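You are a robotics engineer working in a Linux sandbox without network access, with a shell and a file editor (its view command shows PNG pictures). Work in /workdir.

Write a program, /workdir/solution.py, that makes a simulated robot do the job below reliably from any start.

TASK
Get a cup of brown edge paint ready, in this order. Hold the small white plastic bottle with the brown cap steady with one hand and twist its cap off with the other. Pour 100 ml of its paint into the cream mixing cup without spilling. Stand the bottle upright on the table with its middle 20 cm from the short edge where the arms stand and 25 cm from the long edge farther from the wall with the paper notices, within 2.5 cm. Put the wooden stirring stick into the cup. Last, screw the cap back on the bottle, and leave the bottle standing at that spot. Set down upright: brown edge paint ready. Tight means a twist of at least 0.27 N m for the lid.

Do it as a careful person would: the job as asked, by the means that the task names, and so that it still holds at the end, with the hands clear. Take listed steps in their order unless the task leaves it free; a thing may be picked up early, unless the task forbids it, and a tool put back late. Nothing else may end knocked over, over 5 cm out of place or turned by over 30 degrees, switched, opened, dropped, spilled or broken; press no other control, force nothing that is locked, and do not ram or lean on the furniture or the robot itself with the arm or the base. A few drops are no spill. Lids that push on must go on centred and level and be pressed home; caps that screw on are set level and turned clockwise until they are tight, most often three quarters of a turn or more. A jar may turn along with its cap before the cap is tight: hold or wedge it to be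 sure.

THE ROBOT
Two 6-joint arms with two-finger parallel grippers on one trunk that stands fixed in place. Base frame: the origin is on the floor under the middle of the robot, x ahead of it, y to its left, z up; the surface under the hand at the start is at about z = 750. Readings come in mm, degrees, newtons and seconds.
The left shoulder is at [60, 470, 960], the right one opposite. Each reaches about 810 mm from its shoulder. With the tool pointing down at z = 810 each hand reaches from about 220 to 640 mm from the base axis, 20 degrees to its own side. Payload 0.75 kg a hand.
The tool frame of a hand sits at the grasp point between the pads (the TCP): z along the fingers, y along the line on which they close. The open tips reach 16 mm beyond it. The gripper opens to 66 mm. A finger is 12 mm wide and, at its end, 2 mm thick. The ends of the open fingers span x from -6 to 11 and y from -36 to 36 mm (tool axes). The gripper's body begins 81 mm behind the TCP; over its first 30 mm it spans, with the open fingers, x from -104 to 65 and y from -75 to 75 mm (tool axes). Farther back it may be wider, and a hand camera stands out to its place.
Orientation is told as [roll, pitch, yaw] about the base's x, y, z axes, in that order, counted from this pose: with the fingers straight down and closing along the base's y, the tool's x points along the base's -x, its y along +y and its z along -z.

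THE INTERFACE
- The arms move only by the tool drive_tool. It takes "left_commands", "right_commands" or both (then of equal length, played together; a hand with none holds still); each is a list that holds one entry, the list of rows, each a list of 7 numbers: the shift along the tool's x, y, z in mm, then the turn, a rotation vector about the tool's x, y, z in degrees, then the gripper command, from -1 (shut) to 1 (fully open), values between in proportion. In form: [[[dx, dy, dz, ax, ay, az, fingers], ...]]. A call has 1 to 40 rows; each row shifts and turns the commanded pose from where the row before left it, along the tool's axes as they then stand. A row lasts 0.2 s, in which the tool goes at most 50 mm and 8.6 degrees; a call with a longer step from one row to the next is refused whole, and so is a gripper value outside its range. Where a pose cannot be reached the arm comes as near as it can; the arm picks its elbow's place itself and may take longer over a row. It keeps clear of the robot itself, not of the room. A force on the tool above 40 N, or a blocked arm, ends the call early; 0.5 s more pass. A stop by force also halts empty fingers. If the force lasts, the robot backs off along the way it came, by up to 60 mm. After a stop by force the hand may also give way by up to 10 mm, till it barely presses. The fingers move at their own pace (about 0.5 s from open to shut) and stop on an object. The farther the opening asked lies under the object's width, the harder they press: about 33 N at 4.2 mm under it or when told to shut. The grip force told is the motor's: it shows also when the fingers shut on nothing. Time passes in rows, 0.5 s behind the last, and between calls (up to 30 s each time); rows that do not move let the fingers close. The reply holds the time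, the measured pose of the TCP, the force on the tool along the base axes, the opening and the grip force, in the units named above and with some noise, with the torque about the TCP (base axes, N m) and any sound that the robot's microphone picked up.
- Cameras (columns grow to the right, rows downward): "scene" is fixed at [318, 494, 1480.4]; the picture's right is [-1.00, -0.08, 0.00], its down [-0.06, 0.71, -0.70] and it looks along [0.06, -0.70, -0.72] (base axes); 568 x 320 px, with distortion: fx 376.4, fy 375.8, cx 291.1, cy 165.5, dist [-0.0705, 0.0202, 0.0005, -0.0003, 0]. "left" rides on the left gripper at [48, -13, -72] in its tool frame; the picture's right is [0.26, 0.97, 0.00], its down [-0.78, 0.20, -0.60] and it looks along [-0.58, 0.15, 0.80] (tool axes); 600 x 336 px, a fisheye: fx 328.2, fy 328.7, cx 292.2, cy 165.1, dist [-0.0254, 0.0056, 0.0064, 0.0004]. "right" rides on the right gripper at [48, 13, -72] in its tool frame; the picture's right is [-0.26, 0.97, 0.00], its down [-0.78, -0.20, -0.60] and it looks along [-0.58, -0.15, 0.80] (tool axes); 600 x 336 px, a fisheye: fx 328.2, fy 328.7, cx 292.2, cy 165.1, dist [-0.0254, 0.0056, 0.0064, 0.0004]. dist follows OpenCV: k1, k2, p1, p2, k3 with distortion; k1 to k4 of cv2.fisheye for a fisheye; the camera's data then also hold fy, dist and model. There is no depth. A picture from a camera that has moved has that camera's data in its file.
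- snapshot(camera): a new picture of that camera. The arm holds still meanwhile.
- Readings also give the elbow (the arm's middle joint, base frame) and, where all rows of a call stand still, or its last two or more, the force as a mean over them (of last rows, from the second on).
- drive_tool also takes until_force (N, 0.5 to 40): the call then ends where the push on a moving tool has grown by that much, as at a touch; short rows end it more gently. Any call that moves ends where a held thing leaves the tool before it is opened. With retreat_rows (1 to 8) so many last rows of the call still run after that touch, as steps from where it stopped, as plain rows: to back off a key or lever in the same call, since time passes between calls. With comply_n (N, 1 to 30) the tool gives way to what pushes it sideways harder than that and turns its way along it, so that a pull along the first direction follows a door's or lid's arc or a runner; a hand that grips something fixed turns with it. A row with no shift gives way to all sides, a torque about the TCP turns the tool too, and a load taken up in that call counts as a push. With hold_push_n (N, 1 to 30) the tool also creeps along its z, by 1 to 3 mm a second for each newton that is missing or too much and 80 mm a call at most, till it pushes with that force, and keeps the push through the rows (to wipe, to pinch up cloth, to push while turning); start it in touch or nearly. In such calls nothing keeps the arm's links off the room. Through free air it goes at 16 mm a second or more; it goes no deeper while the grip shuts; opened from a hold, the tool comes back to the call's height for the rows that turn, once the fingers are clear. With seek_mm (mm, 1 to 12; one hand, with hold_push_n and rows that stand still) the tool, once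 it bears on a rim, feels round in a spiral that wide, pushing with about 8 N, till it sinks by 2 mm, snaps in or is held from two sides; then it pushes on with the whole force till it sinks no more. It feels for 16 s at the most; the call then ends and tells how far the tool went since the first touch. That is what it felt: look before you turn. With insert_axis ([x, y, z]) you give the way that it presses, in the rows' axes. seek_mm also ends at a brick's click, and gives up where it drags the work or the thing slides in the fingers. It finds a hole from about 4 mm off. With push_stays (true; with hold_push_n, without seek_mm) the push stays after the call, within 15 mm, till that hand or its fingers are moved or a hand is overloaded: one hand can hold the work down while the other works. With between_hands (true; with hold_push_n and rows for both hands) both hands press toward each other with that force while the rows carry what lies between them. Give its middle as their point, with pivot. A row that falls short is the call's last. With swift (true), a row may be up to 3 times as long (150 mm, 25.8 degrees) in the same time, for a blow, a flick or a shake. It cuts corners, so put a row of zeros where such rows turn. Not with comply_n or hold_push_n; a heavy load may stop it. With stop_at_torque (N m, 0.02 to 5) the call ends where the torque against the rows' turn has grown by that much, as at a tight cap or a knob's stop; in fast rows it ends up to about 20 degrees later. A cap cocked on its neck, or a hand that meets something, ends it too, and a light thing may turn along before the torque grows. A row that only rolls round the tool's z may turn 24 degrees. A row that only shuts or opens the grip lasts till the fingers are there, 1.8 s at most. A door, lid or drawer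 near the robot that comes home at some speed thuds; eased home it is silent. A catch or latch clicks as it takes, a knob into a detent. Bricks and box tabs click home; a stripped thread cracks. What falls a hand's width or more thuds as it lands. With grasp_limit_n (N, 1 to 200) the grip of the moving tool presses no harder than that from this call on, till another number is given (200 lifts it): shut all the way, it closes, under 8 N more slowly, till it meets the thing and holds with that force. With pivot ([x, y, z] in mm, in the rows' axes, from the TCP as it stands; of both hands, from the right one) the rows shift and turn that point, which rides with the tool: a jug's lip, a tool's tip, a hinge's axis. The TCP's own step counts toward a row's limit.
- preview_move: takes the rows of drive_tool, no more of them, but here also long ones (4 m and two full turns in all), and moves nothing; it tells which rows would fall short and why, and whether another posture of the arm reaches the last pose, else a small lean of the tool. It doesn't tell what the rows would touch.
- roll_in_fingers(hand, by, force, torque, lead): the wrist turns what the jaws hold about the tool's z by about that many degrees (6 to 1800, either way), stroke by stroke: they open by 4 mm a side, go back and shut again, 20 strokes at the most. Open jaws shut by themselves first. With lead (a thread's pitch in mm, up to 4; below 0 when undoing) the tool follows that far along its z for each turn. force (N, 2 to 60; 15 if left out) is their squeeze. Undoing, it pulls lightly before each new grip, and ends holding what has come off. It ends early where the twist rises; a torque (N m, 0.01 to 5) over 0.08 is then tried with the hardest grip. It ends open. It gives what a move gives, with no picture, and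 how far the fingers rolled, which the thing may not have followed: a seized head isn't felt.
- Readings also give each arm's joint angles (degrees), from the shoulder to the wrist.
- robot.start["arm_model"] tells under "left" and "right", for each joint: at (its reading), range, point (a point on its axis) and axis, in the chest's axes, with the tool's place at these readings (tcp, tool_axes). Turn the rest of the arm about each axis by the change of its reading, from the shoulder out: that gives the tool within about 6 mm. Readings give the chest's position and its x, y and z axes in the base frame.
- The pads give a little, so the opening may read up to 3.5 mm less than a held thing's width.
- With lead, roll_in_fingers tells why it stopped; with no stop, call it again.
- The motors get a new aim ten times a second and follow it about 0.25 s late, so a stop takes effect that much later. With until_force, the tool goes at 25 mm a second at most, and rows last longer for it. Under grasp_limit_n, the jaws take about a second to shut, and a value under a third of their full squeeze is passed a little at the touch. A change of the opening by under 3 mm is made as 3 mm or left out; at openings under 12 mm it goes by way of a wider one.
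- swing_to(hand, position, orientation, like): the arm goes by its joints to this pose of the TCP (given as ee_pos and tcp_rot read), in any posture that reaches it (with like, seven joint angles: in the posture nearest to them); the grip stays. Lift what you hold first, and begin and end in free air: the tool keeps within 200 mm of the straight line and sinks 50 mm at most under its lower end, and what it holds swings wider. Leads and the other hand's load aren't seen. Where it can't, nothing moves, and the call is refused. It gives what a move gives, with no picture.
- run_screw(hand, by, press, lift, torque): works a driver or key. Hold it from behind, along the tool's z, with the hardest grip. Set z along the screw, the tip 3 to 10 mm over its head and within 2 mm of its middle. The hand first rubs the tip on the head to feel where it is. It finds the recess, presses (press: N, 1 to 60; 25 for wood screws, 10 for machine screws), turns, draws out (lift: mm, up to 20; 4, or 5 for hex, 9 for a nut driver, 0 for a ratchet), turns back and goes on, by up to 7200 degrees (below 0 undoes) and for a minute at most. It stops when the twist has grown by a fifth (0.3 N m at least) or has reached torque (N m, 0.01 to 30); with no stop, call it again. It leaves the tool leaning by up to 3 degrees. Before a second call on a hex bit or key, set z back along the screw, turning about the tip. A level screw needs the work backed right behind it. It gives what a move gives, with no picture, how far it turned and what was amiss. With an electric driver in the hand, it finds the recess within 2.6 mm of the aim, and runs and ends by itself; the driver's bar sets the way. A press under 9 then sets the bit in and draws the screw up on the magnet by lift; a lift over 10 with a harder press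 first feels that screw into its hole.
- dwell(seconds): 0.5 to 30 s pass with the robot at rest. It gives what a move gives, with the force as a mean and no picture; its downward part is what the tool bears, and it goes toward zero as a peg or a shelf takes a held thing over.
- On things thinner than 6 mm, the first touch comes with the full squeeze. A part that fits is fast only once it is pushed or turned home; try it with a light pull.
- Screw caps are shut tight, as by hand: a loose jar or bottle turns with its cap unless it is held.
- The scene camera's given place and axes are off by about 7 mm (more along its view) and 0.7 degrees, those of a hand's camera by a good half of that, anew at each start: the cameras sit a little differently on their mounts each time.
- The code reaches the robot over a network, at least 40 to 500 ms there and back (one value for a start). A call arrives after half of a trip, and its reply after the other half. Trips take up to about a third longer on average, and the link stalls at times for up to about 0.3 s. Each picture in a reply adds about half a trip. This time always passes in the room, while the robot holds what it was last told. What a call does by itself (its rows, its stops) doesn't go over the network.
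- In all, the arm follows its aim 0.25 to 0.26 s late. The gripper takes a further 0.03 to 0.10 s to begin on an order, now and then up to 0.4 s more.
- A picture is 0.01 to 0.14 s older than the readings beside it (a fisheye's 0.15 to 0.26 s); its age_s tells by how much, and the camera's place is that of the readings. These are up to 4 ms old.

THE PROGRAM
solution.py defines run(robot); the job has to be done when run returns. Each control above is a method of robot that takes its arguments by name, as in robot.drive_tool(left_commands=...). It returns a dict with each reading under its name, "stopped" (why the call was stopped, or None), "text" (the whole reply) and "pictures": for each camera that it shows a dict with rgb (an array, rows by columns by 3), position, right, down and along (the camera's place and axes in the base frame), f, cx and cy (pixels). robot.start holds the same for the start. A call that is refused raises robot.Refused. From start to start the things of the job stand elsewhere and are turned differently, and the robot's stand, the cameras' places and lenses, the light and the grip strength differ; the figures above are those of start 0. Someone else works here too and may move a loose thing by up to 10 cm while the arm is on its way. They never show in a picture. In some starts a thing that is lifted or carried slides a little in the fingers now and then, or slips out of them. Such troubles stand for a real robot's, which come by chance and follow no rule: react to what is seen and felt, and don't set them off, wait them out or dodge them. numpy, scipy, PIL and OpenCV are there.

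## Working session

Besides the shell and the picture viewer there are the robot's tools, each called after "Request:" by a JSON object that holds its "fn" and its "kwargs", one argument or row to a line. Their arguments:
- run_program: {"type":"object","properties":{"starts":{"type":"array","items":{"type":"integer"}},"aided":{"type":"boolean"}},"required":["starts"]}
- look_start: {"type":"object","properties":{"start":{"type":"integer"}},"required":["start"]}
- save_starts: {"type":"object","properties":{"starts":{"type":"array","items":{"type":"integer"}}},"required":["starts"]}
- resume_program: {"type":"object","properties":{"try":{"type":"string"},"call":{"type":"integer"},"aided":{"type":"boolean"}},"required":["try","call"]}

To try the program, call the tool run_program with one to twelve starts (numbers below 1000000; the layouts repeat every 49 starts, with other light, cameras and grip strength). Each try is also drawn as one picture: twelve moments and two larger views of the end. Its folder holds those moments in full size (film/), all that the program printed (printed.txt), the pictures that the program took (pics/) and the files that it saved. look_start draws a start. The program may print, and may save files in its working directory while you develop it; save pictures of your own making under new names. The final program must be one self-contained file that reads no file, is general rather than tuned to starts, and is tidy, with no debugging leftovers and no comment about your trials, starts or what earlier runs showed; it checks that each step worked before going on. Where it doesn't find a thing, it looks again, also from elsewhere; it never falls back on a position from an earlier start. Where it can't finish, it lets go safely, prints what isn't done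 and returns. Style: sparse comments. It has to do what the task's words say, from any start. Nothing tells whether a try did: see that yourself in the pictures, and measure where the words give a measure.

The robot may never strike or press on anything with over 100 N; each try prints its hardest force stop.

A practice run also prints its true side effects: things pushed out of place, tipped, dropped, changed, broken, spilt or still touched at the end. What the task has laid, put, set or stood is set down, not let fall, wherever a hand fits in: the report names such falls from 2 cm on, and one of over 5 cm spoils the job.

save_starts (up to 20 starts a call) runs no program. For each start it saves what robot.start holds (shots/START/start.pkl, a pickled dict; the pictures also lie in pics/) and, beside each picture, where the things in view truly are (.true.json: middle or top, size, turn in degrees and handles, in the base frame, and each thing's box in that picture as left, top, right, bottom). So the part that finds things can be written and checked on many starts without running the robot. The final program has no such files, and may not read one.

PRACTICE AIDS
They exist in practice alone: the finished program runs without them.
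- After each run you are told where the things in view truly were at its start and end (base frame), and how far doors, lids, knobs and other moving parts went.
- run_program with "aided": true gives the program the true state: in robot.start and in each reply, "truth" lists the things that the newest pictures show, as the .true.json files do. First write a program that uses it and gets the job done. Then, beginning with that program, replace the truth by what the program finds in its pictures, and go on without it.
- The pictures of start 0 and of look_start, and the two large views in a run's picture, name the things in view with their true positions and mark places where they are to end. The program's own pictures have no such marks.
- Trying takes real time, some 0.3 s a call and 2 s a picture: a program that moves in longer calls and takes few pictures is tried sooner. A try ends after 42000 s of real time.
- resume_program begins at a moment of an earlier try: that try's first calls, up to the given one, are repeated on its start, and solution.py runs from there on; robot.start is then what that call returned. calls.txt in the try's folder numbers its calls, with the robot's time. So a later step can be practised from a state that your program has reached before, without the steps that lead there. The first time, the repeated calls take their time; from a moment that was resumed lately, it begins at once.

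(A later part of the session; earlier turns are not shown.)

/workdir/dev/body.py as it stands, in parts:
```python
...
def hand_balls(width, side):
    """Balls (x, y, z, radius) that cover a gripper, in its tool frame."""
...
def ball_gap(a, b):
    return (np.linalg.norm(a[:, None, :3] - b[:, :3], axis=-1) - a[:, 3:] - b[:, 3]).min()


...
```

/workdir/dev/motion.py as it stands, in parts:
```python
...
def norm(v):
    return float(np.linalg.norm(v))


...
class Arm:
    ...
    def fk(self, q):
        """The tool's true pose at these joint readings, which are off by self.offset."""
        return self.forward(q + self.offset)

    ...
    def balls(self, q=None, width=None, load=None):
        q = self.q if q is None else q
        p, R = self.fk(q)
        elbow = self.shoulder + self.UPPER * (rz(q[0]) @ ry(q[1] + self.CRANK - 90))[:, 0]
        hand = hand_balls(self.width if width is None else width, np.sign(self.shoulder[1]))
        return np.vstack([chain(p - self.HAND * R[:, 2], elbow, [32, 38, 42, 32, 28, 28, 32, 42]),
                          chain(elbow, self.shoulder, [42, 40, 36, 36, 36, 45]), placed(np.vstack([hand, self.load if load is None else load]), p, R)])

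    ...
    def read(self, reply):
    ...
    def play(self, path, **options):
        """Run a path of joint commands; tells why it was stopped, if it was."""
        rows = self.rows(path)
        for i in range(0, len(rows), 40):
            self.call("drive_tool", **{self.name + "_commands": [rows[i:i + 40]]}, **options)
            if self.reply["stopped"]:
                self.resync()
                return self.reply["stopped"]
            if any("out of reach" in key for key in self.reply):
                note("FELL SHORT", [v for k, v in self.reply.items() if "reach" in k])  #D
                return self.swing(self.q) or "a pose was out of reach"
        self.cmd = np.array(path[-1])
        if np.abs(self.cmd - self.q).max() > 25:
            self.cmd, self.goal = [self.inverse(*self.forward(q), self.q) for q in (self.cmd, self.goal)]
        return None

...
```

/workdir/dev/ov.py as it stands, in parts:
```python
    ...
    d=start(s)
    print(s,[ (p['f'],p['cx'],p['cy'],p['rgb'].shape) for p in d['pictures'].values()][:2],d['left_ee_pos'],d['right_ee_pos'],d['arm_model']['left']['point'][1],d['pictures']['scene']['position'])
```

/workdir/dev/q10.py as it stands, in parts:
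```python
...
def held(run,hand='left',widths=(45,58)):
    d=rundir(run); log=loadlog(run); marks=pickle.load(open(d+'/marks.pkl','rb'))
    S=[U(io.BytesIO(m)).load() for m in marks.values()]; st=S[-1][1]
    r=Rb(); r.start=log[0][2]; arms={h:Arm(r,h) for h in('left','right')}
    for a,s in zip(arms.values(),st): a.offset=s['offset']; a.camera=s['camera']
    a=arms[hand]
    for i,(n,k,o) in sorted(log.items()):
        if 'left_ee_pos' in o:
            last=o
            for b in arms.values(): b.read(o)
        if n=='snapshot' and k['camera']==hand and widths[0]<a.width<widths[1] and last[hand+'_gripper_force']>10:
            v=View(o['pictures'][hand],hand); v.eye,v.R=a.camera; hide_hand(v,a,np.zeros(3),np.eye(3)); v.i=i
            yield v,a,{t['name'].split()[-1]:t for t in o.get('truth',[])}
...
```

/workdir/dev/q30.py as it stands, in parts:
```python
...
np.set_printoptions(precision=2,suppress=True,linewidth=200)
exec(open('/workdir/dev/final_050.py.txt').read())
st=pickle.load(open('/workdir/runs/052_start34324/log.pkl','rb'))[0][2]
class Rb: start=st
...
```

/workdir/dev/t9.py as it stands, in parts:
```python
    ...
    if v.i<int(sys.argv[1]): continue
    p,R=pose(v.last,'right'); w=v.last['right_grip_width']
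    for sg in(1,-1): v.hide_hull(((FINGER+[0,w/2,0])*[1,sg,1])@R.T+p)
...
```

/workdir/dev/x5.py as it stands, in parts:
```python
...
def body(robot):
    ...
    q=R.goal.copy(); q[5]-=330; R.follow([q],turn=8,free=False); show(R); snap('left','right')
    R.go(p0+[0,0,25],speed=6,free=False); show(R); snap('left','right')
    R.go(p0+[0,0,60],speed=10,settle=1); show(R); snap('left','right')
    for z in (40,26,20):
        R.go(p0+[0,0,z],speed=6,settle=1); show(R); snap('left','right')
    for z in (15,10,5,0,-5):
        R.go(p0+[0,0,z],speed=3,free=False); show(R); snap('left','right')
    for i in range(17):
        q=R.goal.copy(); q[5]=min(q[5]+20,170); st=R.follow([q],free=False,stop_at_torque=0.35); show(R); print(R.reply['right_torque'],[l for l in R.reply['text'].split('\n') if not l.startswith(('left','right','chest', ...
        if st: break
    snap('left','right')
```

View /workdir/runs/053_start34324/film.png

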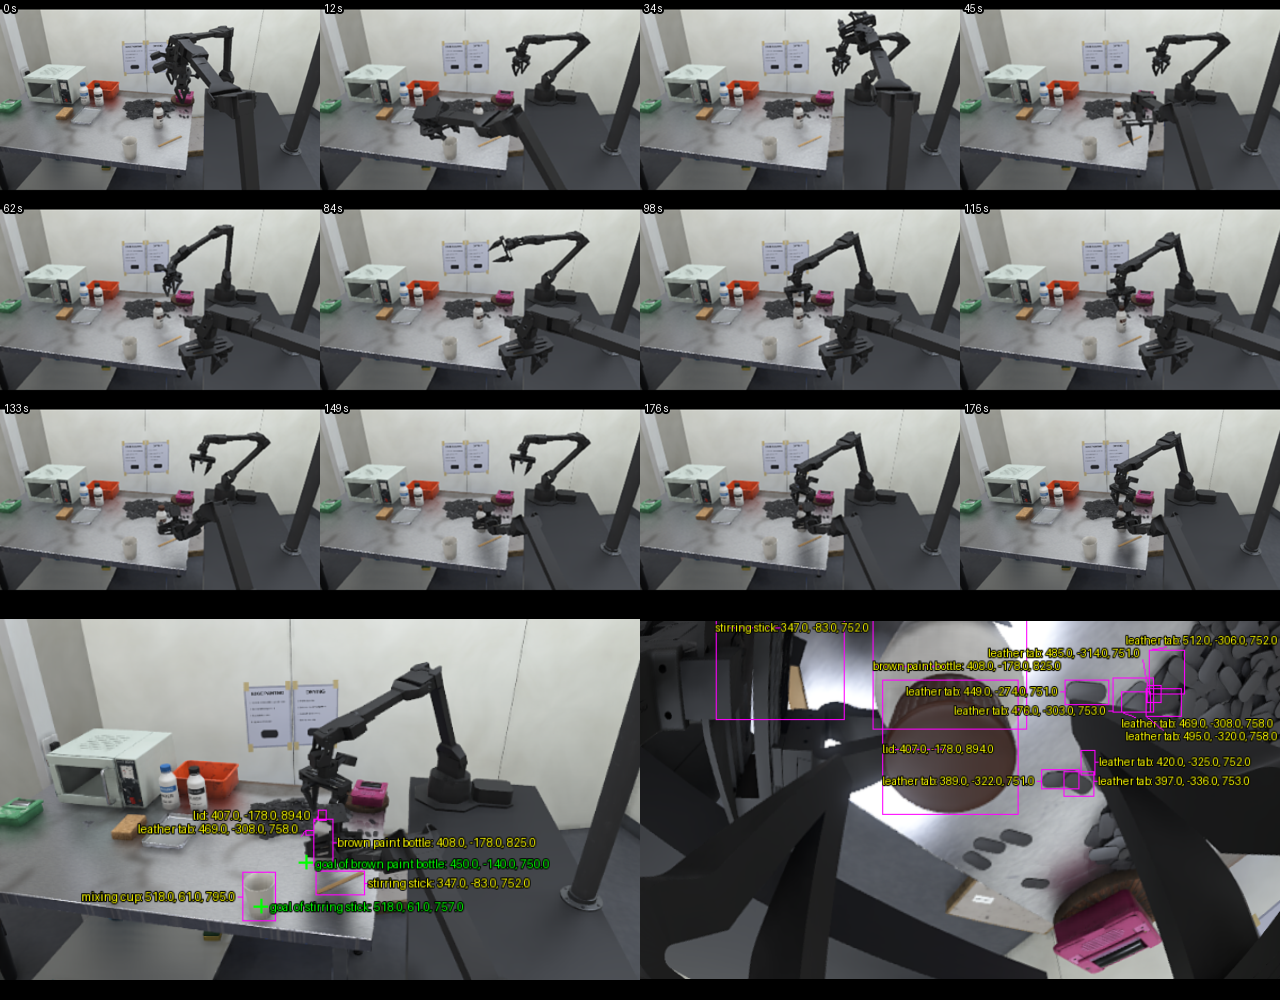

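```bash
cd /workdir; sed -n 176,420p dev/steps.py
```

```text
        return False

    def let_go(self, arm):
        arm.relax()
        arm.grip(66, rows=2)
        arm.holds, arm.load = None, NOTHING
        self.back_off(arm, 85 if arm is self.left else 50)

    def carry_by_cap(self, place):
        arm = self.right
        self.reach_cap((0, 15, 30, 45))
        if not self.close_on_bottle(arm, (28, 36)):
            raise Stuck("the bottle could not be taken by its cap")
        self.carry(arm, place)
        self.let_go(arm)
        self.sight_bottle(arm, 36)
        self.park(arm)

    def hindrance(self, cup, span=math.inf):
        """How much a cup at that place would hinder the left hand: at the bottle's spot, or by standing beyond its span."""
        self.cup, actual = cup, self.cup
        cost = self.grasp_cost(self.spot()) if norm((cup - self.spot())[:2]) > 75 and self.left.span(cup) < span else 200
        self.cup = actual
        return cost

    def cup_shifts(self, arm, span):
        """Ways to take the cup by its rim and set it a little aside."""
        things = np.vstack([self.mouth, *stick_outline(self.stick)[0]])
        most = math.inf if self.hindrance(self.cup, span) > 150 else 45
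        for shift in (length * rz(azimuth)[:, 0] for length in (35, 43, 90) for azimuth in range(0, 360, 30)):
            way = np.linspace(self.cup, self.cup + shift, 4)[1:]
            gaps = np.linalg.norm((way[:, None] - things)[..., :2], axis=-1).min(0)
            astray = norm(self.cup_shifted + shift)
            if astray > most or gaps[0] < 75 or gaps[1:].min() < 38 or not self.on_table(way[-1], 45, 330):
                continue
            hindrance = self.hindrance(way[-1], span)
            cost = hindrance + 2 * astray + 0.5 * max(0, self.left.span(way[-1]) - 720)
            for lean, off, side in itertools.product((15, 30, 45), (-30, 0, 30), (1, -1)) if hindrance < 150 else ():
                R = aim(bearing(self.cup - arm.shoulder) + off, 90 - lean)
                out = side * R[:, 1]
                p = self.cup + 33.3 * out - 12 * UP - 8 * R[:, 2]
                places = p + withdrawn(R, 120) - 20 * out, p + 42 * UP, p, p + 7 * UP, p + shift + 7 * UP, p + shift, p + shift + 50 * UP
                yield cost + 0.3 * abs(lean - 30), [(place, R) for place in places], shift

    def shift_cup(self, arm, path, shift):
        arm.grip(66)
        self.travel(arm, path[0])
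        if self.cup_moved(self.look(arm.name)):
            return
        arm.grip(26)
        for q in path[1:3]:
            self.check(arm, arm.go(*arm.fk(q), speed=10, settle=1.5))
        arm.relax()
        level = arm.p[2]
        try:
            arm.grip(0, grasp_limit_n=20)
            self.look(arm.name)  #D
            self.check(arm, arm.follow(path[3:5], speed=5))
            self.check(arm, arm.go([*arm.fk(path[5])[0][:2], level], speed=3, settle=1.5))
            self.look(arm.name)  #D
        finally:
            arm.relax()
            arm.grip(26, rows=3, grasp_limit_n=200)
        self.check(arm, arm.go(*arm.fk(path[6]), speed=8))
        arm.grip(66)
        self.cup, self.cup_shifted = self.cup + shift, self.cup_shifted + shift
        self.known.loosen("cup", 1)

    def make_room(self, span=POUR_SPAN):
        """Shift the cup, by less than 5 cm if that will do, where it bars the way to the bottle's spot or stands too far to pour into."""
        for _ in range(4):
            if self.hindrance(self.cup, span) < (64 if norm(self.cup - self.cup_home) < 15 else 150):
                return
            if self.left.holds and self.right.holds:
                self.lay_cap_aside()
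            arms = [arm for arm in self.arms.values() if not arm.holds]
            self.seek("stick", arms[0])
            plans = [(self.rank(arm, self.cup_shifts(arm, span), width=26, touching=("cup",)), arm) for arm in arms]
            best, arm = min(plans, key=lambda plan: plan[0][0] if plan[0] else math.inf)
            if not best:
                return
            note("cup shift", arm.name, round(best[0]), self.cup, best[2])  #D
            self.shift_cup(arm, *best[1:])
            self.find_again("cup", arm)

    def hold_bottle(self):
        """End with the left hand holding the bottle on the table, where the right hand can stand over it."""
        arm, place = self.left, None
        if not arm.holds:
            if self.capped and self.grasp_cost(self.mouth) > 48:
                self.carry_by_cap(self.work_spot())
            place = None if self.under_right(self.mouth) else self.work_spot()
            self.take_bottle()
        if not self.under_right(self.mouth) or self.bottle_lifted():
            self.carry(arm, self.work_spot() if place is None else place)

    def bottle_lifted(self):
        return norm(self.left.p + self.left.R @ self.left.mouth - self.mouth) > 15

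    def roll(self, angle, step=8.0, **options):
        """Turn the right hand about its own axis, clockwise from above."""
        arm, rows = self.right, math.ceil(abs(angle) / step)
        arm.goal = arm.goal + [0, 0, 0, 0, 0, angle]
        return arm.play(arm.cmd + np.outer(np.arange(1, rows + 1) / rows, [0, 0, 0, 0, 0, angle]), **options)

    def shift_grip(self, angle):
        arm = self.right
        arm.relax()
        arm.grip(50, rows=2)
        self.check(arm, self.roll(angle))
        arm.grip(0)

    def pull_cap(self):
        """Lift the cap, unless the bottle follows it."""
        arm, p, level = self.right, self.right.p, self.left.p[2]
        for lift in (10, 18, 26):
            stopped = arm.go(p + lift * UP, speed=4, free=False)
            note("pulled", arm.p - p, self.left.p[2] - level)  #D
            if stopped or self.left.p[2] > level + 2.5:
                break
            if arm.p[2] > p[2] + 11 and arm.width > 28:
                arm.holds, self.capped = "cap", False
                return True
        arm.go(p, speed=4, free=False)
        return False

    def unscrew(self):
        arm = self.right
        for _ in range(4):
            note("cap width", arm.width)  #D
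            if not 28 < arm.width < 36:
                raise Stuck("the cap is not between the fingers")
            stopped = self.roll(-166 - arm.goal[5])
            arm.relax()
            if not stopped and self.pull_cap():
                return
            self.shift_grip(160 - arm.goal[5])
        raise Stuck("the cap does not come off")

    def uncap(self):
        arm = self.right
        self.hold_bottle()
        if self.capped:
            self.reach_cap((0,), 160)
            arm.grip(0)
            arm.holds, arm.up, arm.load = "thread", UP @ arm.R, np.array([[*(self.mouth + CAP_SEAT * UP - arm.p) @ arm.R, 19]])
            self.unscrew()
            self.back_off(arm, 40)
            if not self.sight_bottle(arm, 10):
                raise Stuck("the bottle does not look open")

    def pour_pose(self, R, tilt, high):
        """The left hand's pose with the bottle, upright at R, tilted to the hand's left and its lip so high over the cup."""
        ahead = unit(R[:, 2] * [1, 1, 0])
        out, turn = np.cross(UP, ahead), rot(-tilt * ahead)
        lip = self.cup + np.interp(tilt, [0, 30, 45, 55, 70], [-85, -55, -32, -12, 2]) * out - 6 * ahead + high * UP
        return lip - 13 * turn @ out - turn @ R @ self.left.mouth, turn @ R

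    def pour_heights(self, R):
        """For each tilt, the lowest height of the lip at which bottle and hand stay clear of the cup."""
        balls, heights = np.vstack([hand_balls(self.left.width, 1), self.left.load]), []
        for tilt in TILTS:
            high, margin = np.interp(tilt, [0, 60, 90], [90, 40, 16]), np.interp(tilt, [45, 62], [15, 9])
            while post_gap(placed(balls, *self.pour_pose(R, tilt, high)), self.cup, 35) < margin:
                high += 2
            heights.append(high)
        return np.maximum.accumulate(heights[::-1])[::-1]

    def plan_pour(self):
        """The way to the cup, the pose for pouring, and a posture from which the right hand sees the paint rise."""
        left, right = self.left, self.right
        level, ways, mask = self.upright(left), [], self.field(right)
        heights = self.pour_heights(level)
        for turn in range(-100, 101, 5):
            R = rz(turn) @ level
            poses = [self.pour_pose(R, *at) for at in zip(TILTS, heights)]
            carries = [(*carry, None) for carry in self.carries(left, poses[0][0] + R @ left.mouth, turn)]
            carry = self.rank(left, carries, start=left.goal, touching=("arm", "table"))
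            pour = carry and self.rank(left, [(0.05 * abs(turn), poses, None)], start=carry[1][-1], touching=("arm", "table", "cup"))
            if pour:
                ways.append((carry[0] + pour[0], carry[1], pour[1], R))
        for _, carry, pour, R in sorted(ways, key=lambda way: way[0])[::3]:
            sweep = np.vstack([left.balls(q) for q in carry[::3] + pour[::2]])
            watch = self.rank(right, self.pour_views(mask, pour[-4]), need=18, other=sweep)
            if watch:
                note("pour way", heights.round(), round(_), round(watch[0]), round(self.last_gap), watch[2], pour[-4].round(), watch[1][0].round())  #D
                return carry, R, watch[1][0]
        raise Stuck("there is no way to pour and watch")

    def pour_views(self, mask, q):
        left, right = self.left, self.right
        (p, R), balls = left.fk(q), left.balls(q)
        for azimuth, (distance, rise) in itertools.product(range(165, 360, 15), ((210, 59), (250, 59), (300, 58), (340, 52), (400, 50))):
            eye = self.cup + distance * rz(azimuth) @ ry(-rise)[:, 0]
            cup = Lathe(self.cup, UP, eye)
            line, rim = cup.arc(30, -47, 1.9, 4.4, 15)[0], cup_outline(cup)[0][::3]
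            neck = bottle_outline(Lathe(p + R @ left.mouth, R @ left.up, eye), False)[0][:50:3]
            P = np.vstack([line, rim, neck])
            clear = np.r_[in_sight(eye, P[:-len(neck)], balls), in_sight(eye, neck, balls[:-len(left.load)])]
            weight = np.r_[np.full(len(line), 5), np.full(len(rim) + len(neck), 2)]
            if clear[:len(line)].sum() < 11:
                continue
            for at, turned in self.viewpoints(right, self.cup, [distance], [rise], [azimuth], ((-0.33, -0.3), (-0.6, -0.3))):
                seen = clear & mask.sees((P - at) @ turned)
                yield weight @ ~seen + 0.15 * (distance - 210), [(at, turned)], (azimuth, distance, int(weight @ ~seen))

    def watch(self, rim):
        """From the right hand: the cup, the bottle's mouth if it shows, and the millilitres in the cup if they do."""
        left, view = self.left, self.look("right")
        mouth, axis = rim[0] + left.p + left.R @ left.mouth - self.cup, between(UP, rim[1]) @ left.R @ left.up
        found = find_bottle(view, grid(mouth, [18, 18, 9], 3), 3, False, axis)
        if found and found.share > 0.6:
            # The height is better known from the arm than from the apparent size.
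            ray = found[0] - view.eye
            mouth, axis = found[0] + 0.6 * ray * (mouth[2] - found[0][2]) / ray[2], found[1]
        else:
            found = None
        view.hide_balls(bottle_balls(mouth, axis) + [0, 0, 0, 1])
        x, _, share, _ = fit(view, lambda x: cup_outline(Lathe(x[:3], lean(rim[1], x[3:]), view.eye)), [*rim[0], 0, 0], [3, 3, 1, 0.3, 0.3], (4, 2, 2))
        level = paint_level(view, x[:3], lean(rim[1], x[3:])) if share > 0.55 else None
        note("watch", view.rgb.shape[0] * 0, (x[:3] - rim[0]).round(1), round(share, 2), found and found.share, np.array(paint_level.last))  #D
        return found and between(rim[1], UP) @ (mouth - x[:3]), level and millilitres(level)

    def bring_to_cup(self):
        """Place the right hand to watch the cup, and carry the bottle next to it."""
        self.cup_moved()
        for _ in range(4):
            if self.left.span(self.cup) > POUR_SPAN + 5 - 15 * self.setbacks:
                self.make_room(POUR_SPAN - 15 * self.setbacks)
            carry, R, q = self.plan_pour()
            self.travel(self.right, q)
            self.right.relax()
            view, aimed = self.look("right"), self.cup
            view.hide_balls(self.left.balls())
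            rim = self.spot_cup(view, self.cup, 130)
            note("rim", rim and (rim[0], np.degrees(rim[1][:2]), self.cup, rim.share))  #D
            if not rim:
                self.find_again("cup", self.right)
            elif norm(self.cup - aimed) < 10:
                self.check(self.left, self.left.follow(carry, speed=16, turn=4))
                self.bottle_slid()
                return R, rim
        raise Stuck("the cup does not stay in sight")

    def tilt_to(self, R, tilt, **how):
```

```bash
cd /workdir; cat dev/plan.py; sed -n 1,130p dev/job.py
```

```text
class Room:
    """Where the things are, and how the arms get round them."""

    def __init__(self, robot):
        self.robot, self.left, self.right = robot, Arm(robot, "left"), Arm(robot, "right")
        self.left.other, self.right.other = self.right, self.left
        self.arms = {"left": self.left, "right": self.right}
        self.mouth = self.cup = self.stick = self.handle = self.cap = None
        self.setbacks, self.dice = 0, np.random.default_rng(0)

    def gap(self, arm, q, other, width=None, load=None, touching=()):
        balls = arm.balls(q, width, load)
        low = balls[:BODY_BALLS] if "table" in touching else balls
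        # Beyond the strip of table that the job uses lie other things, to be passed well above.
        floor = TABLE + np.clip(-330 - low[:, 1], 0, 110)
        gaps = [2 * (low[:, 2] - low[:, 3] - floor).min() + 5, platform_gap(balls)]
        if gaps[1] < 60:
            # The robot keeps its own distance from the platform, going by its readings.
            gaps.append(platform_gap(arm.balls(q - arm.offset, width, NOTHING)) - 9)
        if "arm" not in touching:
            gaps.append(ball_gap(balls, other) - 5)
        if self.cup is not None and "cup" not in touching:
            gaps.append(post_gap(balls, self.cup, 35))
        if self.mouth is not None and "bottle" not in (*touching, arm.holds, arm.other.holds):
            gaps += [post_gap(balls, self.mouth + 3 * UP, 17), post_gap(balls, self.mouth - 36 * UP, 28)]
        if self.handle is not None:
            gaps.append(post_gap(balls, self.handle, 28))
        if self.cap is not None and "cap" not in touching:
            gaps.append(post_gap(balls, self.cap + 8 * UP, 17))
        return min(gaps)

    def rank(self, arm, choices, need=10, want=40, start=None, other=None, bent=0, **how):
        """Of choices (cost, poses, tag), the one with the best joint path, as (cost, path, tag), or None; bent asks for a side of the wrist."""
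        other, best = arm.other.balls() if other is None else other, None
        # After a setback, other ways and narrower ones are tried, too.
        need, whim = need * (1 - 0.2 * self.setbacks), lambda: 5 * self.setbacks * self.dice.uniform(-1, 1)
        paths = [(cost + whim() + arm.strain(path) + 0.02 * np.abs(path[0] - arm.goal).sum(), path, tag)
                 for cost, poses, tag in choices for path in arm.traces(poses, start) if bent * path[-1][4] >= 0]
        for cost, path, tag in sorted(paths, key=lambda choice: choice[0]):
            if best and cost >= best[0]:
                break
            gap = want
            for q in path[::-1]:
                gap = min(gap, self.gap(arm, q, other, **how))
                if gap < need:
                    break
            if gap >= need and (not best or cost + want - gap < best[0]):
                best = cost + want - gap, path, tag
                self.last_gap = gap  #D
        return best

    def plan(self, arm, choices, purpose, **how):
        best = self.rank(arm, choices, **how)
        if best is None:
            raise Stuck(f"the {arm.name} hand finds no clear way to {purpose}")
        note("plan", purpose, round(best[0]), "gap", round(self.last_gap), best[1][-1].round())  #D
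        return best[1:]

    def way(self, arm, q, paths):
        """The best of these joint paths to q, if one is clear."""
        other, best = arm.other.balls(), None
        ends = [self.gap(arm, end, other) for end in (arm.goal, q)]
        for length, path in sorted(((np.abs(np.diff(path, axis=0)) @ [1, 1, 1, 0.3, 0.3, 0.3]).sum(), np.array(path).tolist()) for path in paths):
            if best and length >= best[0]:
                break
            steps = arm.pace(path, 25, 10)
            places = np.array([arm.fk(step)[0] for step in steps])
            wanted = np.minimum(45, np.min([end + 0.25 * np.linalg.norm(places - arm.fk(at)[0], axis=1)
                                            for end, at in zip(ends, (arm.goal, q))], 0))
            gaps = np.array([self.gap(arm, step, other) for step in steps])
            cost = length + 6 * max((wanted - gaps).max(), 0)
            if gaps.min() > min(12, min(ends) - 4) and (not best or cost < best[0]):
                best = cost, path

    def travel(self, arm, q):
        home = arm.folded(-15)
        roundabout = (a + b[1:] for a, b in itertools.product(list(arm.detours(arm.goal, home))[::4], list(arm.detours(home, q))[::3]))
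        path = self.way(arm, q, arm.detours(arm.goal, q)) or self.way(arm, q, roundabout)
        if not path:
            raise Stuck(f"the {arm.name} hand finds no clear way")
        self.check(arm, arm.follow(path[1:], speed=36, turn=8))

    def check(self, arm, stopped):
        if stopped:
            raise Stuck(f"the {arm.name} hand was stopped: {stopped}")

    def park(self, arm):
        """Fold the arm where it hides least of the table from the scene camera."""
        eye, table = np.array(self.robot.start["pictures"]["scene"]["position"]), grid([450, -40, TABLE + 50], [250, 250, 0], 50)
        self.travel(arm, max(map(arm.folded, (10, -15, 35)), key=lambda q: in_sight(eye, table, arm.balls(q)).mean()))

    def viewpoints(self, arm, target, distances, rises, azimuths, spots=((0, -0.17),)):
        """Tool poses from which the hand's camera has the target at one of those spots of its picture."""
        eye, axes = arm.camera
        for spot, distance, rise, azimuth in itertools.product(spots, distances, rises, azimuths):
            ray, back = unit([*spot, 1]) @ axes, rz(azimuth) @ ry(-rise)[:, 0]
            first = between(ray, -back)
            for spin in range(0, 360, 20):
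                R = rot(spin * back) @ first
                if R[2, 2] < -0.15:
                    yield target + distance * back - R @ eye, R


class Estimate:
    """A Kalman filter for each arm's joint and camera offsets, the scene camera's error and the places of fixed things."""

    HAND = [1, 0.7, 1.2, 2.3, 2.3, 2.8, 0.4, 0.4, 0.4]
    SIGMA = {"left": HAND, "right": HAND, "scene": [7, 7, 9, 0.7, 0.7, 0.7], "bottle": [300, 300], "cup": [300, 300], "table": [300, 300, 60]}

    def __init__(self):
        ends = itertools.accumulate(map(len, self.SIGMA.values()))
        self.part = {name: slice(end - len(sigma), end) for end, (name, sigma) in zip(ends, self.SIGMA.items())}
        self.P = np.diag(np.concatenate(list(self.SIGMA.values())) ** 2)
        self.x = np.zeros(len(self.P))

    def __getitem__(self, name):
        return self.x[self.part[name]]

    def doubt(self, name):
        return np.diag(np.concatenate([np.multiply(sigma, part == name) for part, sigma in self.SIGMA.items()]) ** 2)

    def loosen(self, name, share):
        self.P = self.P + share**2 * self.doubt(name)

    def update(self, misfit, noise, anew=None):
        """Take in a measurement whose misfit(state) is zero but for noise, unless it is too unlikely."""
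        x, P = self.x, self.P + self.doubt(anew) if anew else self.P
        for _ in range(3):
            r = misfit(x)
            H = np.stack([(misfit(x + 0.01 * e) - r) / 0.01 for e in np.eye(len(x))], 1)
            weight, surprise = np.linalg.inv(H @ P @ H.T + noise), H @ (x - self.x) - r
            gain = P @ H.T @ weight
            x = self.x + gain @ surprise
        self.last = surprise, surprise @ weight @ surprise  #D
        if surprise @ weight @ surprise > 28:
            return False
        keep = np.eye(len(x)) - gain @ H
        self.x, self.P = x, keep @ P @ keep.T + gain @ noise @ gain.T
        return True


class Watch(Room):
    """Finds the things and the table's spot, and keeps their places up to date."""

    HEIGHT = {"bottle": TABLE + BOTTLE, "cup": TABLE + CUP}
    WORK_SPAN = 1000.0

    def __init__(self, robot):
        super().__init__(robot)
        pictures = robot.start["pictures"]
        scene = View(pictures["scene"], "scene")
        self.known, self.scene, self.shifts, self.mistaken = Estimate(), (scene.eye, scene.R), 0, {}
        self.capped, self.cup_home, self.cup_shifted = True, None, np.zeros(3)
        self.poured, self.tightness, self.faults = 0.0, 0.0, []
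        for arm in self.arms.values():
            arm.camera = calibrate_mount(pictures[arm.name], arm.p, arm.R, arm.width)

    def camera_pose(self, camera, state):
        error = state[self.known.part[camera]]
        if camera == "scene":
            return self.scene[0] + error[:3], self.scene[1] @ rot(error[3:])
        arm = self.arms[camera]
        p, R = arm.forward(arm.q + error[:6])
        R = R @ rot(error[6:])
        return p + R @ arm.camera[0], arm.camera[1] @ R.T

    def look(self, camera):
        view = View(self.robot.snapshot(camera=camera)["pictures"][camera], camera)
        view.eye, view.R = self.camera_pose(camera, self.known.x)
        for arm in self.arms.values():
            if arm.name == camera:
                hide_hand(view, arm, arm.p, arm.R)
                self.known.loosen(camera, 0.03)
            else:
                view.hide_balls(arm.balls()[:-len(arm.load) if arm.holds == "bottle" else None])
        return view

    def learn(self, view, name, misfit, noise):
        """Take in a sighting with its misfit(eye, turn, place) and set the view right; gives the turn that took, or None."""
        def under(state):
            eye, R = self.camera_pose(view.camera, state)
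            return misfit(eye, R.T @ view.R, state[self.known.part[name]])

        taken = self.known.update(under, noise)
        note("learn", view.camera, name, taken, self.known.last[0].round(1), round(self.known.last[1], 1))  #D
        if not taken:
            if not self.known.update(under, noise, anew=name):
                return None
            self.shifts += 1
        for arm in self.arms.values():
            arm.offset = self.known[arm.name][:6].copy()
            arm.p, arm.R = arm.fk(arm.q)
        before = view.R
        view.eye, view.R = self.camera_pose(view.camera, self.known.x)
        return view.R.T @ before

    def learn_round(self, view, name, found):
        """Take in a sighting of the standing bottle or cup; gives it as seen from the corrected view."""
        ray = found.place - view.eye
        noise = found.spread + np.diag([*[0.8 + 0.002 * norm(ray)] * 3, *[0.6 if view.fisheye else 3] * 2]) ** 2
        noise[:3, :3] += np.outer(ray, ray) * 0.012**2

        def misfit(eye, turn, place):
            return np.r_[eye + turn @ ray - [*place, self.HEIGHT[name]], np.degrees(np.array(across(UP)) @ turn @ found.axis)]

        turn = self.learn(view, name, misfit, noise)
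        if turn is None:
            return None
        if name == "cup" or self.cup is not None:
            self.cup = np.r_[self.known["cup"], self.HEIGHT["cup"]]
        if name == "bottle":
            self.mouth = np.r_[self.known["bottle"], self.HEIGHT["bottle"]]
        return found._replace(place=view.eye + turn @ ray, axis=turn @ found.axis)

    def learn_corner(self, view, found):
        rays = corner_points(found.x) - view.eye

        def misfit(eye, turn, table):
            turned = rays @ turn.T
            corner, long, short = eye + turned * (TABLE - eye[2]) / turned[:, 2:]
            return np.r_[corner[:2] - table[:2], bearing(long - corner) - table[2], bearing(short - corner) + 90 - table[2]]

        self.learn(view, "table", misfit, found.spread + np.diag([*[0.8 + 0.003 * norm(rays[0])] * 2, 0.3, 0.3]) ** 2)

    def own_view(self, arm):
        """A new picture of the hand's camera, in the tool frame."""
        view = View(self.robot.snapshot(camera=arm.name)["pictures"][arm.name], arm.name)
        view.eye, view.R = arm.camera
        return view

    def field(self, arm):
```

```bash
cd /workdir; sed -n 195,420p dev/finish.py
```

```text
            if not self.spot_cap(self.look("right"), self.cap, reach) or norm((self.cap - aimed)[:2]) > 20:
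                break
            self.check(arm, arm.go(self.cap + high * UP - CAP_DEPTH * R[:, 2], R, speed=8, settle=0.7))
        else:
            if self.press_down(arm, 17, 32):
                self.check(arm, arm.go(arm.p - 1.5 * UP, least=0, speed=4, free=False))
                arm.grip(0)
                arm.up, arm.load = UP @ arm.R, np.array([[0, 0, CAP_DEPTH, 19]])
                if arm.width > 28 and not arm.go(arm.p + 70 * UP, speed=8, free=False):
                    arm.holds, self.cap = "cap", None
                    return True
        arm.grip(66)
        self.check(arm, arm.go([*arm.p[:2], TABLE + 110], least=0.4, speed=12, free=False))
        return False

    def take_cap(self):
        """End with the cap square in the right hand; from afar it is taken aslant and first laid down nearer."""
        arm = self.right
        if self.left.holds:
            self.set_down(self.mouth)
        self.park(self.left)
        arm.grip(66)
        for _ in range(5):
            self.find_again("cap", arm)
            if self.pinch_cap():
                if arm.up[2] < -0.99:
                    return self.park(arm)
                self.lay_cap_aside()
        raise Stuck("the cap could not be picked up")

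    def held_cap(self):
        arm, view = self.right, self.own_view(self.right)
        if arm.width < 28:
            raise Stuck("the cap has slipped out of the hand")
        hide_hand(view, arm, np.zeros(3), np.eye(3), but_cap=True)
        return find_held_cap(view)

    def cap_askew(self):
        """Measure how the cap lies in the right hand, and tell whether it has slid or tipped there."""
        arm, found = self.right, self.held_cap()
        note("cap in hand", found and (found.place, np.degrees(-found.axis[0]), found.share), arm.load[0, :3])  #D
        if found:
            arm.load[0, :3], arm.up = found.place, found.axis if abs(found.axis[0]) > 0.045 else -UP
        return abs(arm.load[0, 0]) > OFF_CENTRE or arm.load[0, 2] > CAP_DEPTH + 6 or abs(arm.up[0]) > 0.07

    def cap_opening(self):
        return self.right.load[0, :3] - 8 * self.right.up

    def cap_offset(self):
        """Where the held cap's opening is, from the bottle's mouth."""
        return self.right.p + self.right.R @ self.cap_opening() - self.mouth

    def cap_pose(self, R, axis, tilt, aside, high, along=0):
        """The right hand's pose with the cap tilted about axis, its opening so far toward its low side and so high over the mouth."""
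        R = rot(tilt * axis) @ R @ between(self.right.up, -UP)
        return self.mouth + aside * np.cross(axis, UP) + high * UP + along * axis - R @ self.cap_opening(), R

    def hooks(self):
        for cost, _, R in self.cap_grasps(self.mouth + CAP_SEAT * UP, (0,), -140):
            for axis in (R[:, 0], -R[:, 0]):
                poses = [self.cap_pose(R, axis, *at) for at in ((0, 0, 60), (HOOK, 2.5, 22), (HOOK, -5, -6), (0, 0, -15))]
                yield cost - 10 * np.cross(axis, UP) @ self.left.R[:, 2], poses, (R, axis)

    def seat_cap(self, way):
        """Hook the tilted cap's low side over the neck, then level it; tells whether it sank on and stayed put in the fingers."""
        arm = self.right
        if not self.sight_bottle(arm, 36):
            raise Stuck("the bottle's mouth is not in sight")
        self.check(arm, arm.go(*self.cap_pose(*way, HOOK, 2.5, 22), speed=8, settle=1.0))
        self.sight_bottle(arm, 6)
        self.check(arm, arm.go(*self.cap_pose(*way, HOOK, 2.5, 8), speed=4, settle=0.7))
        for at in ((HOOK, 2.5, -3), (HOOK, -2, -4.5, 2.5), (HOOK, -3.5, -5.5, -2.5), (HOOK, -5, -6), (0, -4, -7.5), (0, 0, -14)):
            self.check(arm, arm.go(*self.cap_pose(*way, *at), speed=2, turn=1.5, free=False))
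            note("hook", self.cap_offset(), arm.force.round())  #D
        found = self.held_cap()
        note("seated", found and (found.place, np.degrees(-found.axis[0])))  #D
        return self.cap_offset()[2] < -4.5 and not (found and norm(found.axis - arm.up) > 0.25)

    def centre_on_cap(self):
        """Grip the seated cap anew, so that the wrist turns it about its own axis."""
        arm, left = self.right, self.left
        arm.relax()
        on_bottle = (arm.p + arm.R @ arm.load[0, :3] - left.p) @ left.R
        arm.grip(50, rows=2)
        cap = left.p + left.R @ on_bottle
        self.look("right")  #D
        self.check(arm, arm.go(cap + CAP_DEPTH * UP, between(arm.R[:, 2], -UP) @ arm.R, speed=4, settle=0.7))
        self.look("right")  #D
        arm.relax()
        arm.grip(0)
        arm.load[0, :3], arm.up = (cap - arm.p) @ arm.R * [1, 0, 1], -UP
        self.check(arm, arm.go(arm.p - (self.cap_offset()[2] + 14) * UP, speed=2, free=False))
        note("centred", arm.load[0, :3], arm.width, self.cap_offset(), arm.force.round())  #D
        self.look("right")  #D

    def tighten(self):
        """Turn the cap till it resists firmly; tells whether it went far enough for that to mean tight."""
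        arm, turned, slack, twists, seat = self.right, 0, 3, [0], self.cap_offset()
        while turned < 700 and twists[-1] < TWIST and sum(twist > 0.25 for twist in twists) < 30:
            before = arm.q[5]
            if before > 160:
                arm.relax()
                if self.pull_cap():
                    return False
                self.shift_grip(-150)
                continue
            if slack < 3:
                self.roll(np.clip((TWIST + 0.06 - arm.twist) / WRIST_SPRING, 0.6, 3))
                slack = slack + 1 if abs(arm.twist) < 0.13 else 0
            elif self.roll(min(168 - before, 50), 5 if turned < 180 else 1.5, stop_at_torque=0.12):
                slack = 0
            turned += arm.q[5] - before
            twists.append(arm.twist)
            note("twist", turned, arm.twist, self.cap_offset(), arm.reply.get("sound"))  #D
            # A cap that only lies on the rim wanders off as it turns.
            if norm((self.cap_offset() - seat)[:2]) > 8:
                return False
        self.look("right")  #D
        print(f"[{turned:.0f}]", end=" ")  #D
        self.tightness = max(twists)
        return turned > 180 and self.tightness > 0.34

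    def screw_cap(self):
        arm, regrips = self.right, 0
        for _ in range(8):
            if arm.holds == "cap" and regrips < REGRIPS and self.cap_askew():
                regrips += 1
                self.lay_cap_aside()
            if not arm.holds and not self.capped:
                self.take_cap()
            self.uncap()
            path, way = self.plan(arm, self.hooks(), "the bottle's mouth", touching=("bottle", "arm"))
            self.travel(arm, path[0])
            if self.cap_askew() and regrips < REGRIPS:
                continue
            if self.seat_cap(way):
                arm.holds = "thread"
                if abs(arm.load[0, 0]) > OFF_CENTRE or abs(arm.up[0]) > 0.07:
                    self.centre_on_cap()
                if self.tighten():
                    self.capped = True
                    return
                if arm.holds == "thread":
                    self.unscrew()
            arm.relax()
            self.check(arm, arm.go(arm.p + 45 * UP, speed=6, free=False))
        raise Stuck("the cap does not take the thread")

    def leave(self):
        left, right = self.left, self.right
        if right.holds:
            self.let_go(right)
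        self.park(right)
        if left.holds:
            self.set_down(self.spot())
        self.park(left)
        for allowed in (12, 15, 20):
            if self.off_spot() < allowed:
                return
            self.carry_by_cap(self.spot())
        raise Stuck("the bottle does not stay at its spot")

    def recover(self):
        """See what the hands still hold, and draw them back unless that is the bottle."""
        left, right, lost = self.left, self.right, []
        at_mouth = self.mouth is not None and norm(right.p - self.mouth) < 40
        for arm in (right, left):
            arm.relax()
            if arm.width < (28 if arm.holds in ("cap", "thread") else 6):
                lost.append(arm.holds)
                arm.holds, arm.load = None, NOTHING
        if right.holds == "bottle":
            self.press_down(right, 3, 150)
            self.bottle_put(right.p + right.R @ right.mouth)
            self.let_go(right)
        if right.holds == "thread" and not (left.holds and self.pull_cap()):
            self.capped = True
            self.let_go(right)
        for arm in (right, left):
            if arm.holds == "bottle":
                continue
            if not arm.holds and arm.fingers < -0.9:
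                arm.grip(min(66, arm.width + 20))
            if platform_gap(arm.balls()) < 25:
                arm.go(arm.p + [25, 0, 12], least=0, speed=6, free=False)
            if arm.holds and arm.p[2] < TABLE + 220:
                arm.go(arm.p + 110 * UP, least=0, speed=10, free=False)
            elif arm.p[2] < TABLE + 220:
                self.back_off(arm, 60)
            self.park(arm)
            if not arm.holds:
                arm.grip(66)
        if "bottle" in lost:
            self.seek("bottle", left)
        if "cap" in lost or "thread" in lost:
            self.capped = not self.scan(self.spot_cap, right) and at_mouth

    def attempt(self, step):
        for self.setbacks in range(4):
            try:
                if self.setbacks:
                    self.recover()
                step()
                return True
            except Exception as trouble:
                print(f"{step.__name__}: {trouble}")
                note("TROUBLE", traceback.format_exc()[-700:])  #D
        return False

    def give_up(self):
        with contextlib.suppress(Stuck):
            self.recover()
        if self.left.holds == "bottle":
            self.set_down(self.work_spot() if self.bottle_lifted() and self.hindrance(self.cup) > 150 else self.spot())
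        for arm in self.arms.values():
            if arm.holds:
                self.lay_down(arm)
            self.park(arm)


def run(robot):
    job = Job(robot)
    steps = {job.survey: "find the bottle, the cup and the spot", job.make_room: "clear the way to the spot",
             job.uncap: "twist the cap off", job.pour: "pour 100 ml into the cup", job.stand_bottle: "stand the bottle at its spot",
             job.put_stick_in: "put the stick into the cup", job.screw_cap: "screw the cap back on", job.leave: "leave the bottle at its spot"}
    undone = list(itertools.dropwhile(job.attempt, steps))
```

```bash
cd /workdir; cat > dev/q31.py <<'E'
import json,numpy as np,sys,pickle,glob
np.set_printoptions(precision=1,suppress=True,linewidth=200)
exec(open('/workdir/dev/final_050.py.txt').read())
st=pickle.load(open('/workdir/runs/052_start34324/log.pkl','rb'))[0][2]
class Rb: start=st
r,l=Arm(Rb,'right'),Arm(Rb,'left')
l.read({'left_ee_pos': [408.8, -180.0, 831.5], 'left_tcp_rot': [-1.1, -76.9, -59.7],'left_torque':[0,0,0],'left_grip_width': 50.7,'left_joint angles': [62.1, 62.9, 0.0, 60.9, 3.8, -20.7, -3.0]})
r.read({'right_ee_pos': [408.0, -181.8, 904.3], 'right_tcp_rot': [-2.6, 0.1, -121.4],'right_torque':[0,0,0],'right_grip_width': 65.6,'right_joint angles': [38.5, 23.5, 0.0, 87.5, 2.7, 69.7, 159.0]})
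l.offset=np.array([0.2,0.1,-0.4,0.3,1.5,-0.2]); r.offset=np.array([1.4,.4,-.2,-3.1,-.9,1.4])
print(l.fk(l.q),r.fk(r.q))
L=l.balls()
for w in (66,50,44,32):
    out=[]
    for a in range(-170,171,15):
        q=r.q.copy(); q[5]=a; out.append(ball_gap(r.balls(q,w),L))
    print(w,np.array(out).round())
print(np.arange(-170,171,15))
B=r.balls(); D=np.linalg.norm(B[:,None,:3]-L[:,:3],axis=-1)-B[:,3:]-L[:,3]
for k in np.argsort(D.ravel())[:5]:
    i,j=divmod(k,len(L)); print(D[i,j].round(1),hand_balls(65.6,-1)[i-14],hand_balls(50.7,1)[j-14],B[i],L[j])
# all dev runs
for f in sorted(glob.glob('/workdir/runs/0[345]*/log.pkl')):
    lg=pickle.load(open(f,'rb')); best=(99,)
    for n,(name,k,o) in lg.items():
        if 'left_ee_pos' not in o or name!='drive_tool': continue
        if 45<o['left_grip_width']<58 and norm(np.subtract(o['left_ee_pos'],o['right_ee_pos']))<110:
            l.offset=r.offset=np.zeros(6); l.read(o); r.read(o)
            # readings are off: put the right tool over the left one
            B=r.balls(); B[:,:2]+=(l.p-r.p)[:2]*(norm((l.p-r.p)[:2])<25)
            g=ball_gap(B,l.balls())
            if g<best[0]: best=(round(g,1),n,round(r.width),round(r.q[5]),round(math.degrees(math.asin(-l.R[2,2]))),round((r.p-l.p)[2]))
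    if best[0]<99: print(f.split('/')[-2],best)
E
python dev/q31.py 2>&1 | head -120
```

```text
(array([ 410.5, -179.1,  828.2]), array([[-0.1,  0.9,  0.5],
       [ 0.2,  0.5, -0.8],
       [-1. , -0. , -0.2]])) (array([ 410.2, -178.8,  901.9]), array([[ 0.5,  0.9,  0. ],
       [ 0.9, -0.5, -0. ],
       [-0. ,  0. , -1. ]]))
66 [-11. -15. -10.   0.  13.   9.   6.   9.  13.  -0. -10. -15. -11. -16. -15.  -5.   6.   3.   5.  13.   7.  -6. -15.]
50 [-3. -7. -5.  2. 13.  9.  6.  9. 12.  2. -5. -7. -3. -8. -9. -3.  6.  3.  5. 13.  6. -3. -9.]
44 [-1. -4. -3.  3. 13.  9.  6.  9. 12.  3. -3. -4. -0. -5. -6. -2.  6.  3.  5. 13.  6. -2. -6.]
32 [ 1.  2.  2.  6. 13.  9.  6.  9. 13.  6.  2.  2.  1.  1. -1.  1.  6.  3.  5. 13.  7.  1. -1.]
[-170 -155 -140 -125 -110  -95  -80  -65  -50  -35  -20   -5   10   25   40   55   70   85  100  115  130  145  160]
-14.2 [ 19.  -49.8 -44.   14. ] [ -85.    0. -108.   33.] [ 376.7 -136.9  945.5   14. ] [ 370.  -105.9  937.3   33. ]
-5.8 [ 17.  -51.8 -62.   14. ] [ -85.    0. -108.   33.] [ 373.9 -137.5  963.5   14. ] [ 370.  -105.9  937.3   33. ]
-3.2 [ 13.  -44.8 -26.   11. ] [ -85.    0. -108.   33.] [ 378.  -144.7  927.6   11. ] [ 370.  -105.9  937.3   33. ]
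9.9 [  8.  -40.8 -12.    9. ] [ -85.    0. -108.   33.] [ 379.  -151.2  913.6    9. ] [ 370.  -105.9  937.3   33. ]
11.6 [  0. -58. -87.  23.] [ -85.    0. -108.   33.] [ 359.9 -148.9  988.5   23. ] [ 370.  -105.9  937.3   33. ]
030_start10036 (np.float64(3.2), 68, 66, 160, 8, 70)
030_start1041 (np.float64(-8.9), 91, 66, 162, 14, 72)
030_start2042 (np.float64(-11.9), 376, 66, 123, 13, 74)
030_start3058 (np.float64(-1.1), 100, 66, 158, 7, 63)
030_start4007 (np.float64(0.8), 72, 66, 161, 7, 68)
030_start5019 (np.float64(4.7), 93, 66, 160, 13, 73)
030_start6073 (np.float64(-2.7), 267, 32, 9, 11, 66)
030_start7011 (np.float64(-11.9), 264, 66, 124, 13, 75)
030_start8029 (np.float64(0.2), 88, 66, 160, 8, 63)
030_start9056 (np.float64(3.0), 85, 66, 160, 8, 70)
032_start4909 (np.float64(3.2), 80, 66, 160, 8, 70)
032_start4912 (np.float64(-12.5), 313, 66, 123, 15, 81)
032_start4915 (np.float64(-0.9), 289, 66, 121, 14, 81)
032_start4925 (np.float64(-14.7), 72, 66, 161, 14, 74)
032_start4928 (np.float64(-12.8), 177, 66, 159, 15, 76)
032_start4933 (np.float64(-11.3), 358, 66, 120, 14, 85)
032_start4936 (np.float64(-1.0), 87, 66, 160, 9, 72)
032_start4944 (np.float64(3.0), 86, 32, -166, 13, 77)
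033_start4936 (np.float64(-1.4), 411, 66, 123, 13, 76)
034_start9805 (np.float64(-1.0), 86, 66, 162, 13, 71)
034_start9806 (np.float64(-8.8), 105, 66, 162, 9, 66)
034_start9808 (np.float64(-3.1), 77, 66, 160, 11, 79)
034_start9809 (np.float64(3.8), 58, 66, 161, 8, 71)
034_start9810 (np.float64(8.2), 79, 66, 160, 9, 80)
034_start9811 (np.float64(6.3), 84, 32, -166, 12, 71)
034_start9814 (np.float64(-14.0), 81, 66, 160, 15, 78)
034_start9816 (np.float64(5.0), 77, 66, 158, 9, 84)
034_start9818 (np.float64(-2.4), 60, 66, 159, 9, 71)
034_start9822 (np.float64(5.6), 70, 66, 159, 6, 68)
036_start19601 (np.float64(-0.3), 77, 66, 161, 6, 64)
036_start19626 (np.float64(-12.7), 76, 66, 161, 14, 72)
036_start19627 (np.float64(-1.8), 89, 66, 161, 8, 71)
036_start19629 (np.float64(-1.0), 72, 66, 160, 9, 66)
037_start19601 (np.float64(9.9), 314, 50, -138, 7, 71)
049_start24513 (np.float64(9.5), 62, 66, 158, 11, 84)
049_start24515 (np.float64(4.4), 98, 32, -166, 16, 86)
049_start24536 (np.float64(-12.6), 69, 66, 160, 14, 71)
049_start24548 (np.float64(-1.8), 77, 66, 160, 9, 69)
052_start34324 (np.float64(0.8), 161, 66, 158, 8, 71)
```

```bash
cd /workdir; for r in 051_start34325 050_start29410; do echo $r; cat runs/$r/printed.txt; grep -v "drive_tool$\|snapshot$" runs/$r/calls.txt | head -20; wc -l runs/$r/calls.txt; ls runs/$r/film; done; grep -ho "\[[0-9]*\]" runs/03[0-9]*/printed.txt runs/049*/printed.txt | tr -d '[]' | sort -n | tr '\n' ' '; grep -n "def stand_bottle" -A22 dev/finish.py dev/steps.py; grep -n "def set_down" -A22 dev/finish.py dev/steps.py
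```

```text
051_start34325
stand_bottle: the right hand was stopped: stopped in row 3 (right hand): the force on the tool passed its limit at 40 N (the readings are from after the stop); the commanded pose is now the measured one
Brown edge paint ready: 101 ml in the cup, the cap turned to 0.44 N m, the bottle 7 mm from its spot.
24 61.1 s swing_to
28 74.9 s swing_to
33 84.9 s swing_to
156 226.6 s dwell
186 269.6 s swing_to
230 346.7 s swing_to
301 465.3 s swing_to
302 runs/051_start34325/calls.txt
00_0s.png
01_16s.png
02_57s.png
03_83s.png
04_100s.png
05_130s.png
06_189s.png
07_235s.png
08_275s.png
09_317s.png
10_414s.png
11_470s.png
050_start29410
Brown edge paint ready: 101 ml in the cup, the cap turned to 0.47 N m, the bottle 5 mm from its spot.
18 47.2 s swing_to
22 57.9 s swing_to
33 82.4 s swing_to
167 220.2 s dwell
185 249.9 s swing_to
243 346.1 s swing_to
308 453.6 s swing_to
309 runs/050_start29410/calls.txt
00_0s.png
01_18s.png
02_46s.png
03_82s.png
04_105s.png
05_135s.png
06_170s.png
07_212s.png
08_254s.png
09_312s.png
10_372s.png
11_458s.png
        260 260 261 261 262 262 262 264 272 dev/steps.py:505:    def stand_bottle(self):
dev/steps.py-506-        self.park(self.right)
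dev/steps.py-507-        self.cup_moved()
dev/steps.py-508-        if self.hindrance(self.cup) > 150:
dev/steps.py-509-            if self.left.holds:
dev/steps.py-510-                self.set_down(self.work_spot())
dev/steps.py-511-            self.make_room(math.inf)
dev/steps.py-512-        for allowed in (13, 13, 16, 20):
dev/steps.py-513-            if not self.left.holds:
dev/steps.py-514-                if self.off_spot() < allowed:
dev/steps.py-515-                    return
dev/steps.py-516-                self.take_bottle()
dev/steps.py-517-            self.set_down(self.spot())
dev/steps.py-518-        raise Stuck("the bottle does not stay at its spot")
dev/steps.py:493:    def set_down(self, place):
dev/steps.py-494-        """Stand the bottle at place with the left hand, let go and see where it stands."""
dev/steps.py-495-        arm = self.left
dev/steps.py-496-        if norm((self.mouth - place)[:2]) > 9 or self.bottle_lifted():
dev/steps.py-497-            self.carry(arm, place)
dev/steps.py-498-        else:
dev/steps.py-499-            self.press_down(arm, 6, 30)
dev/steps.py-500-        self.let_go(arm)
dev/steps.py-501-        if not self.sight_bottle(arm, 36):
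dev/steps.py-502-            self.find_again("bottle", arm)
dev/steps.py-503-        note("spot", place, self.mouth)  #D
dev/steps.py-504-
dev/steps.py-505-    def stand_bottle(self):
dev/steps.py-506-        self.park(self.right)
dev/steps.py-507-        self.cup_moved()
dev/steps.py-508-        if self.hindrance(self.cup) > 150:
dev/steps.py-509-            if self.left.holds:
dev/steps.py-510-                self.set_down(self.work_spot())
dev/steps.py-511-            self.make_room(math.inf)
dev/steps.py-512-        for allowed in (13, 13, 16, 20):
dev/steps.py-513-            if not self.left.holds:
dev/steps.py-514-                if self.off_spot() < allowed:
dev/steps.py-515-                    return
```

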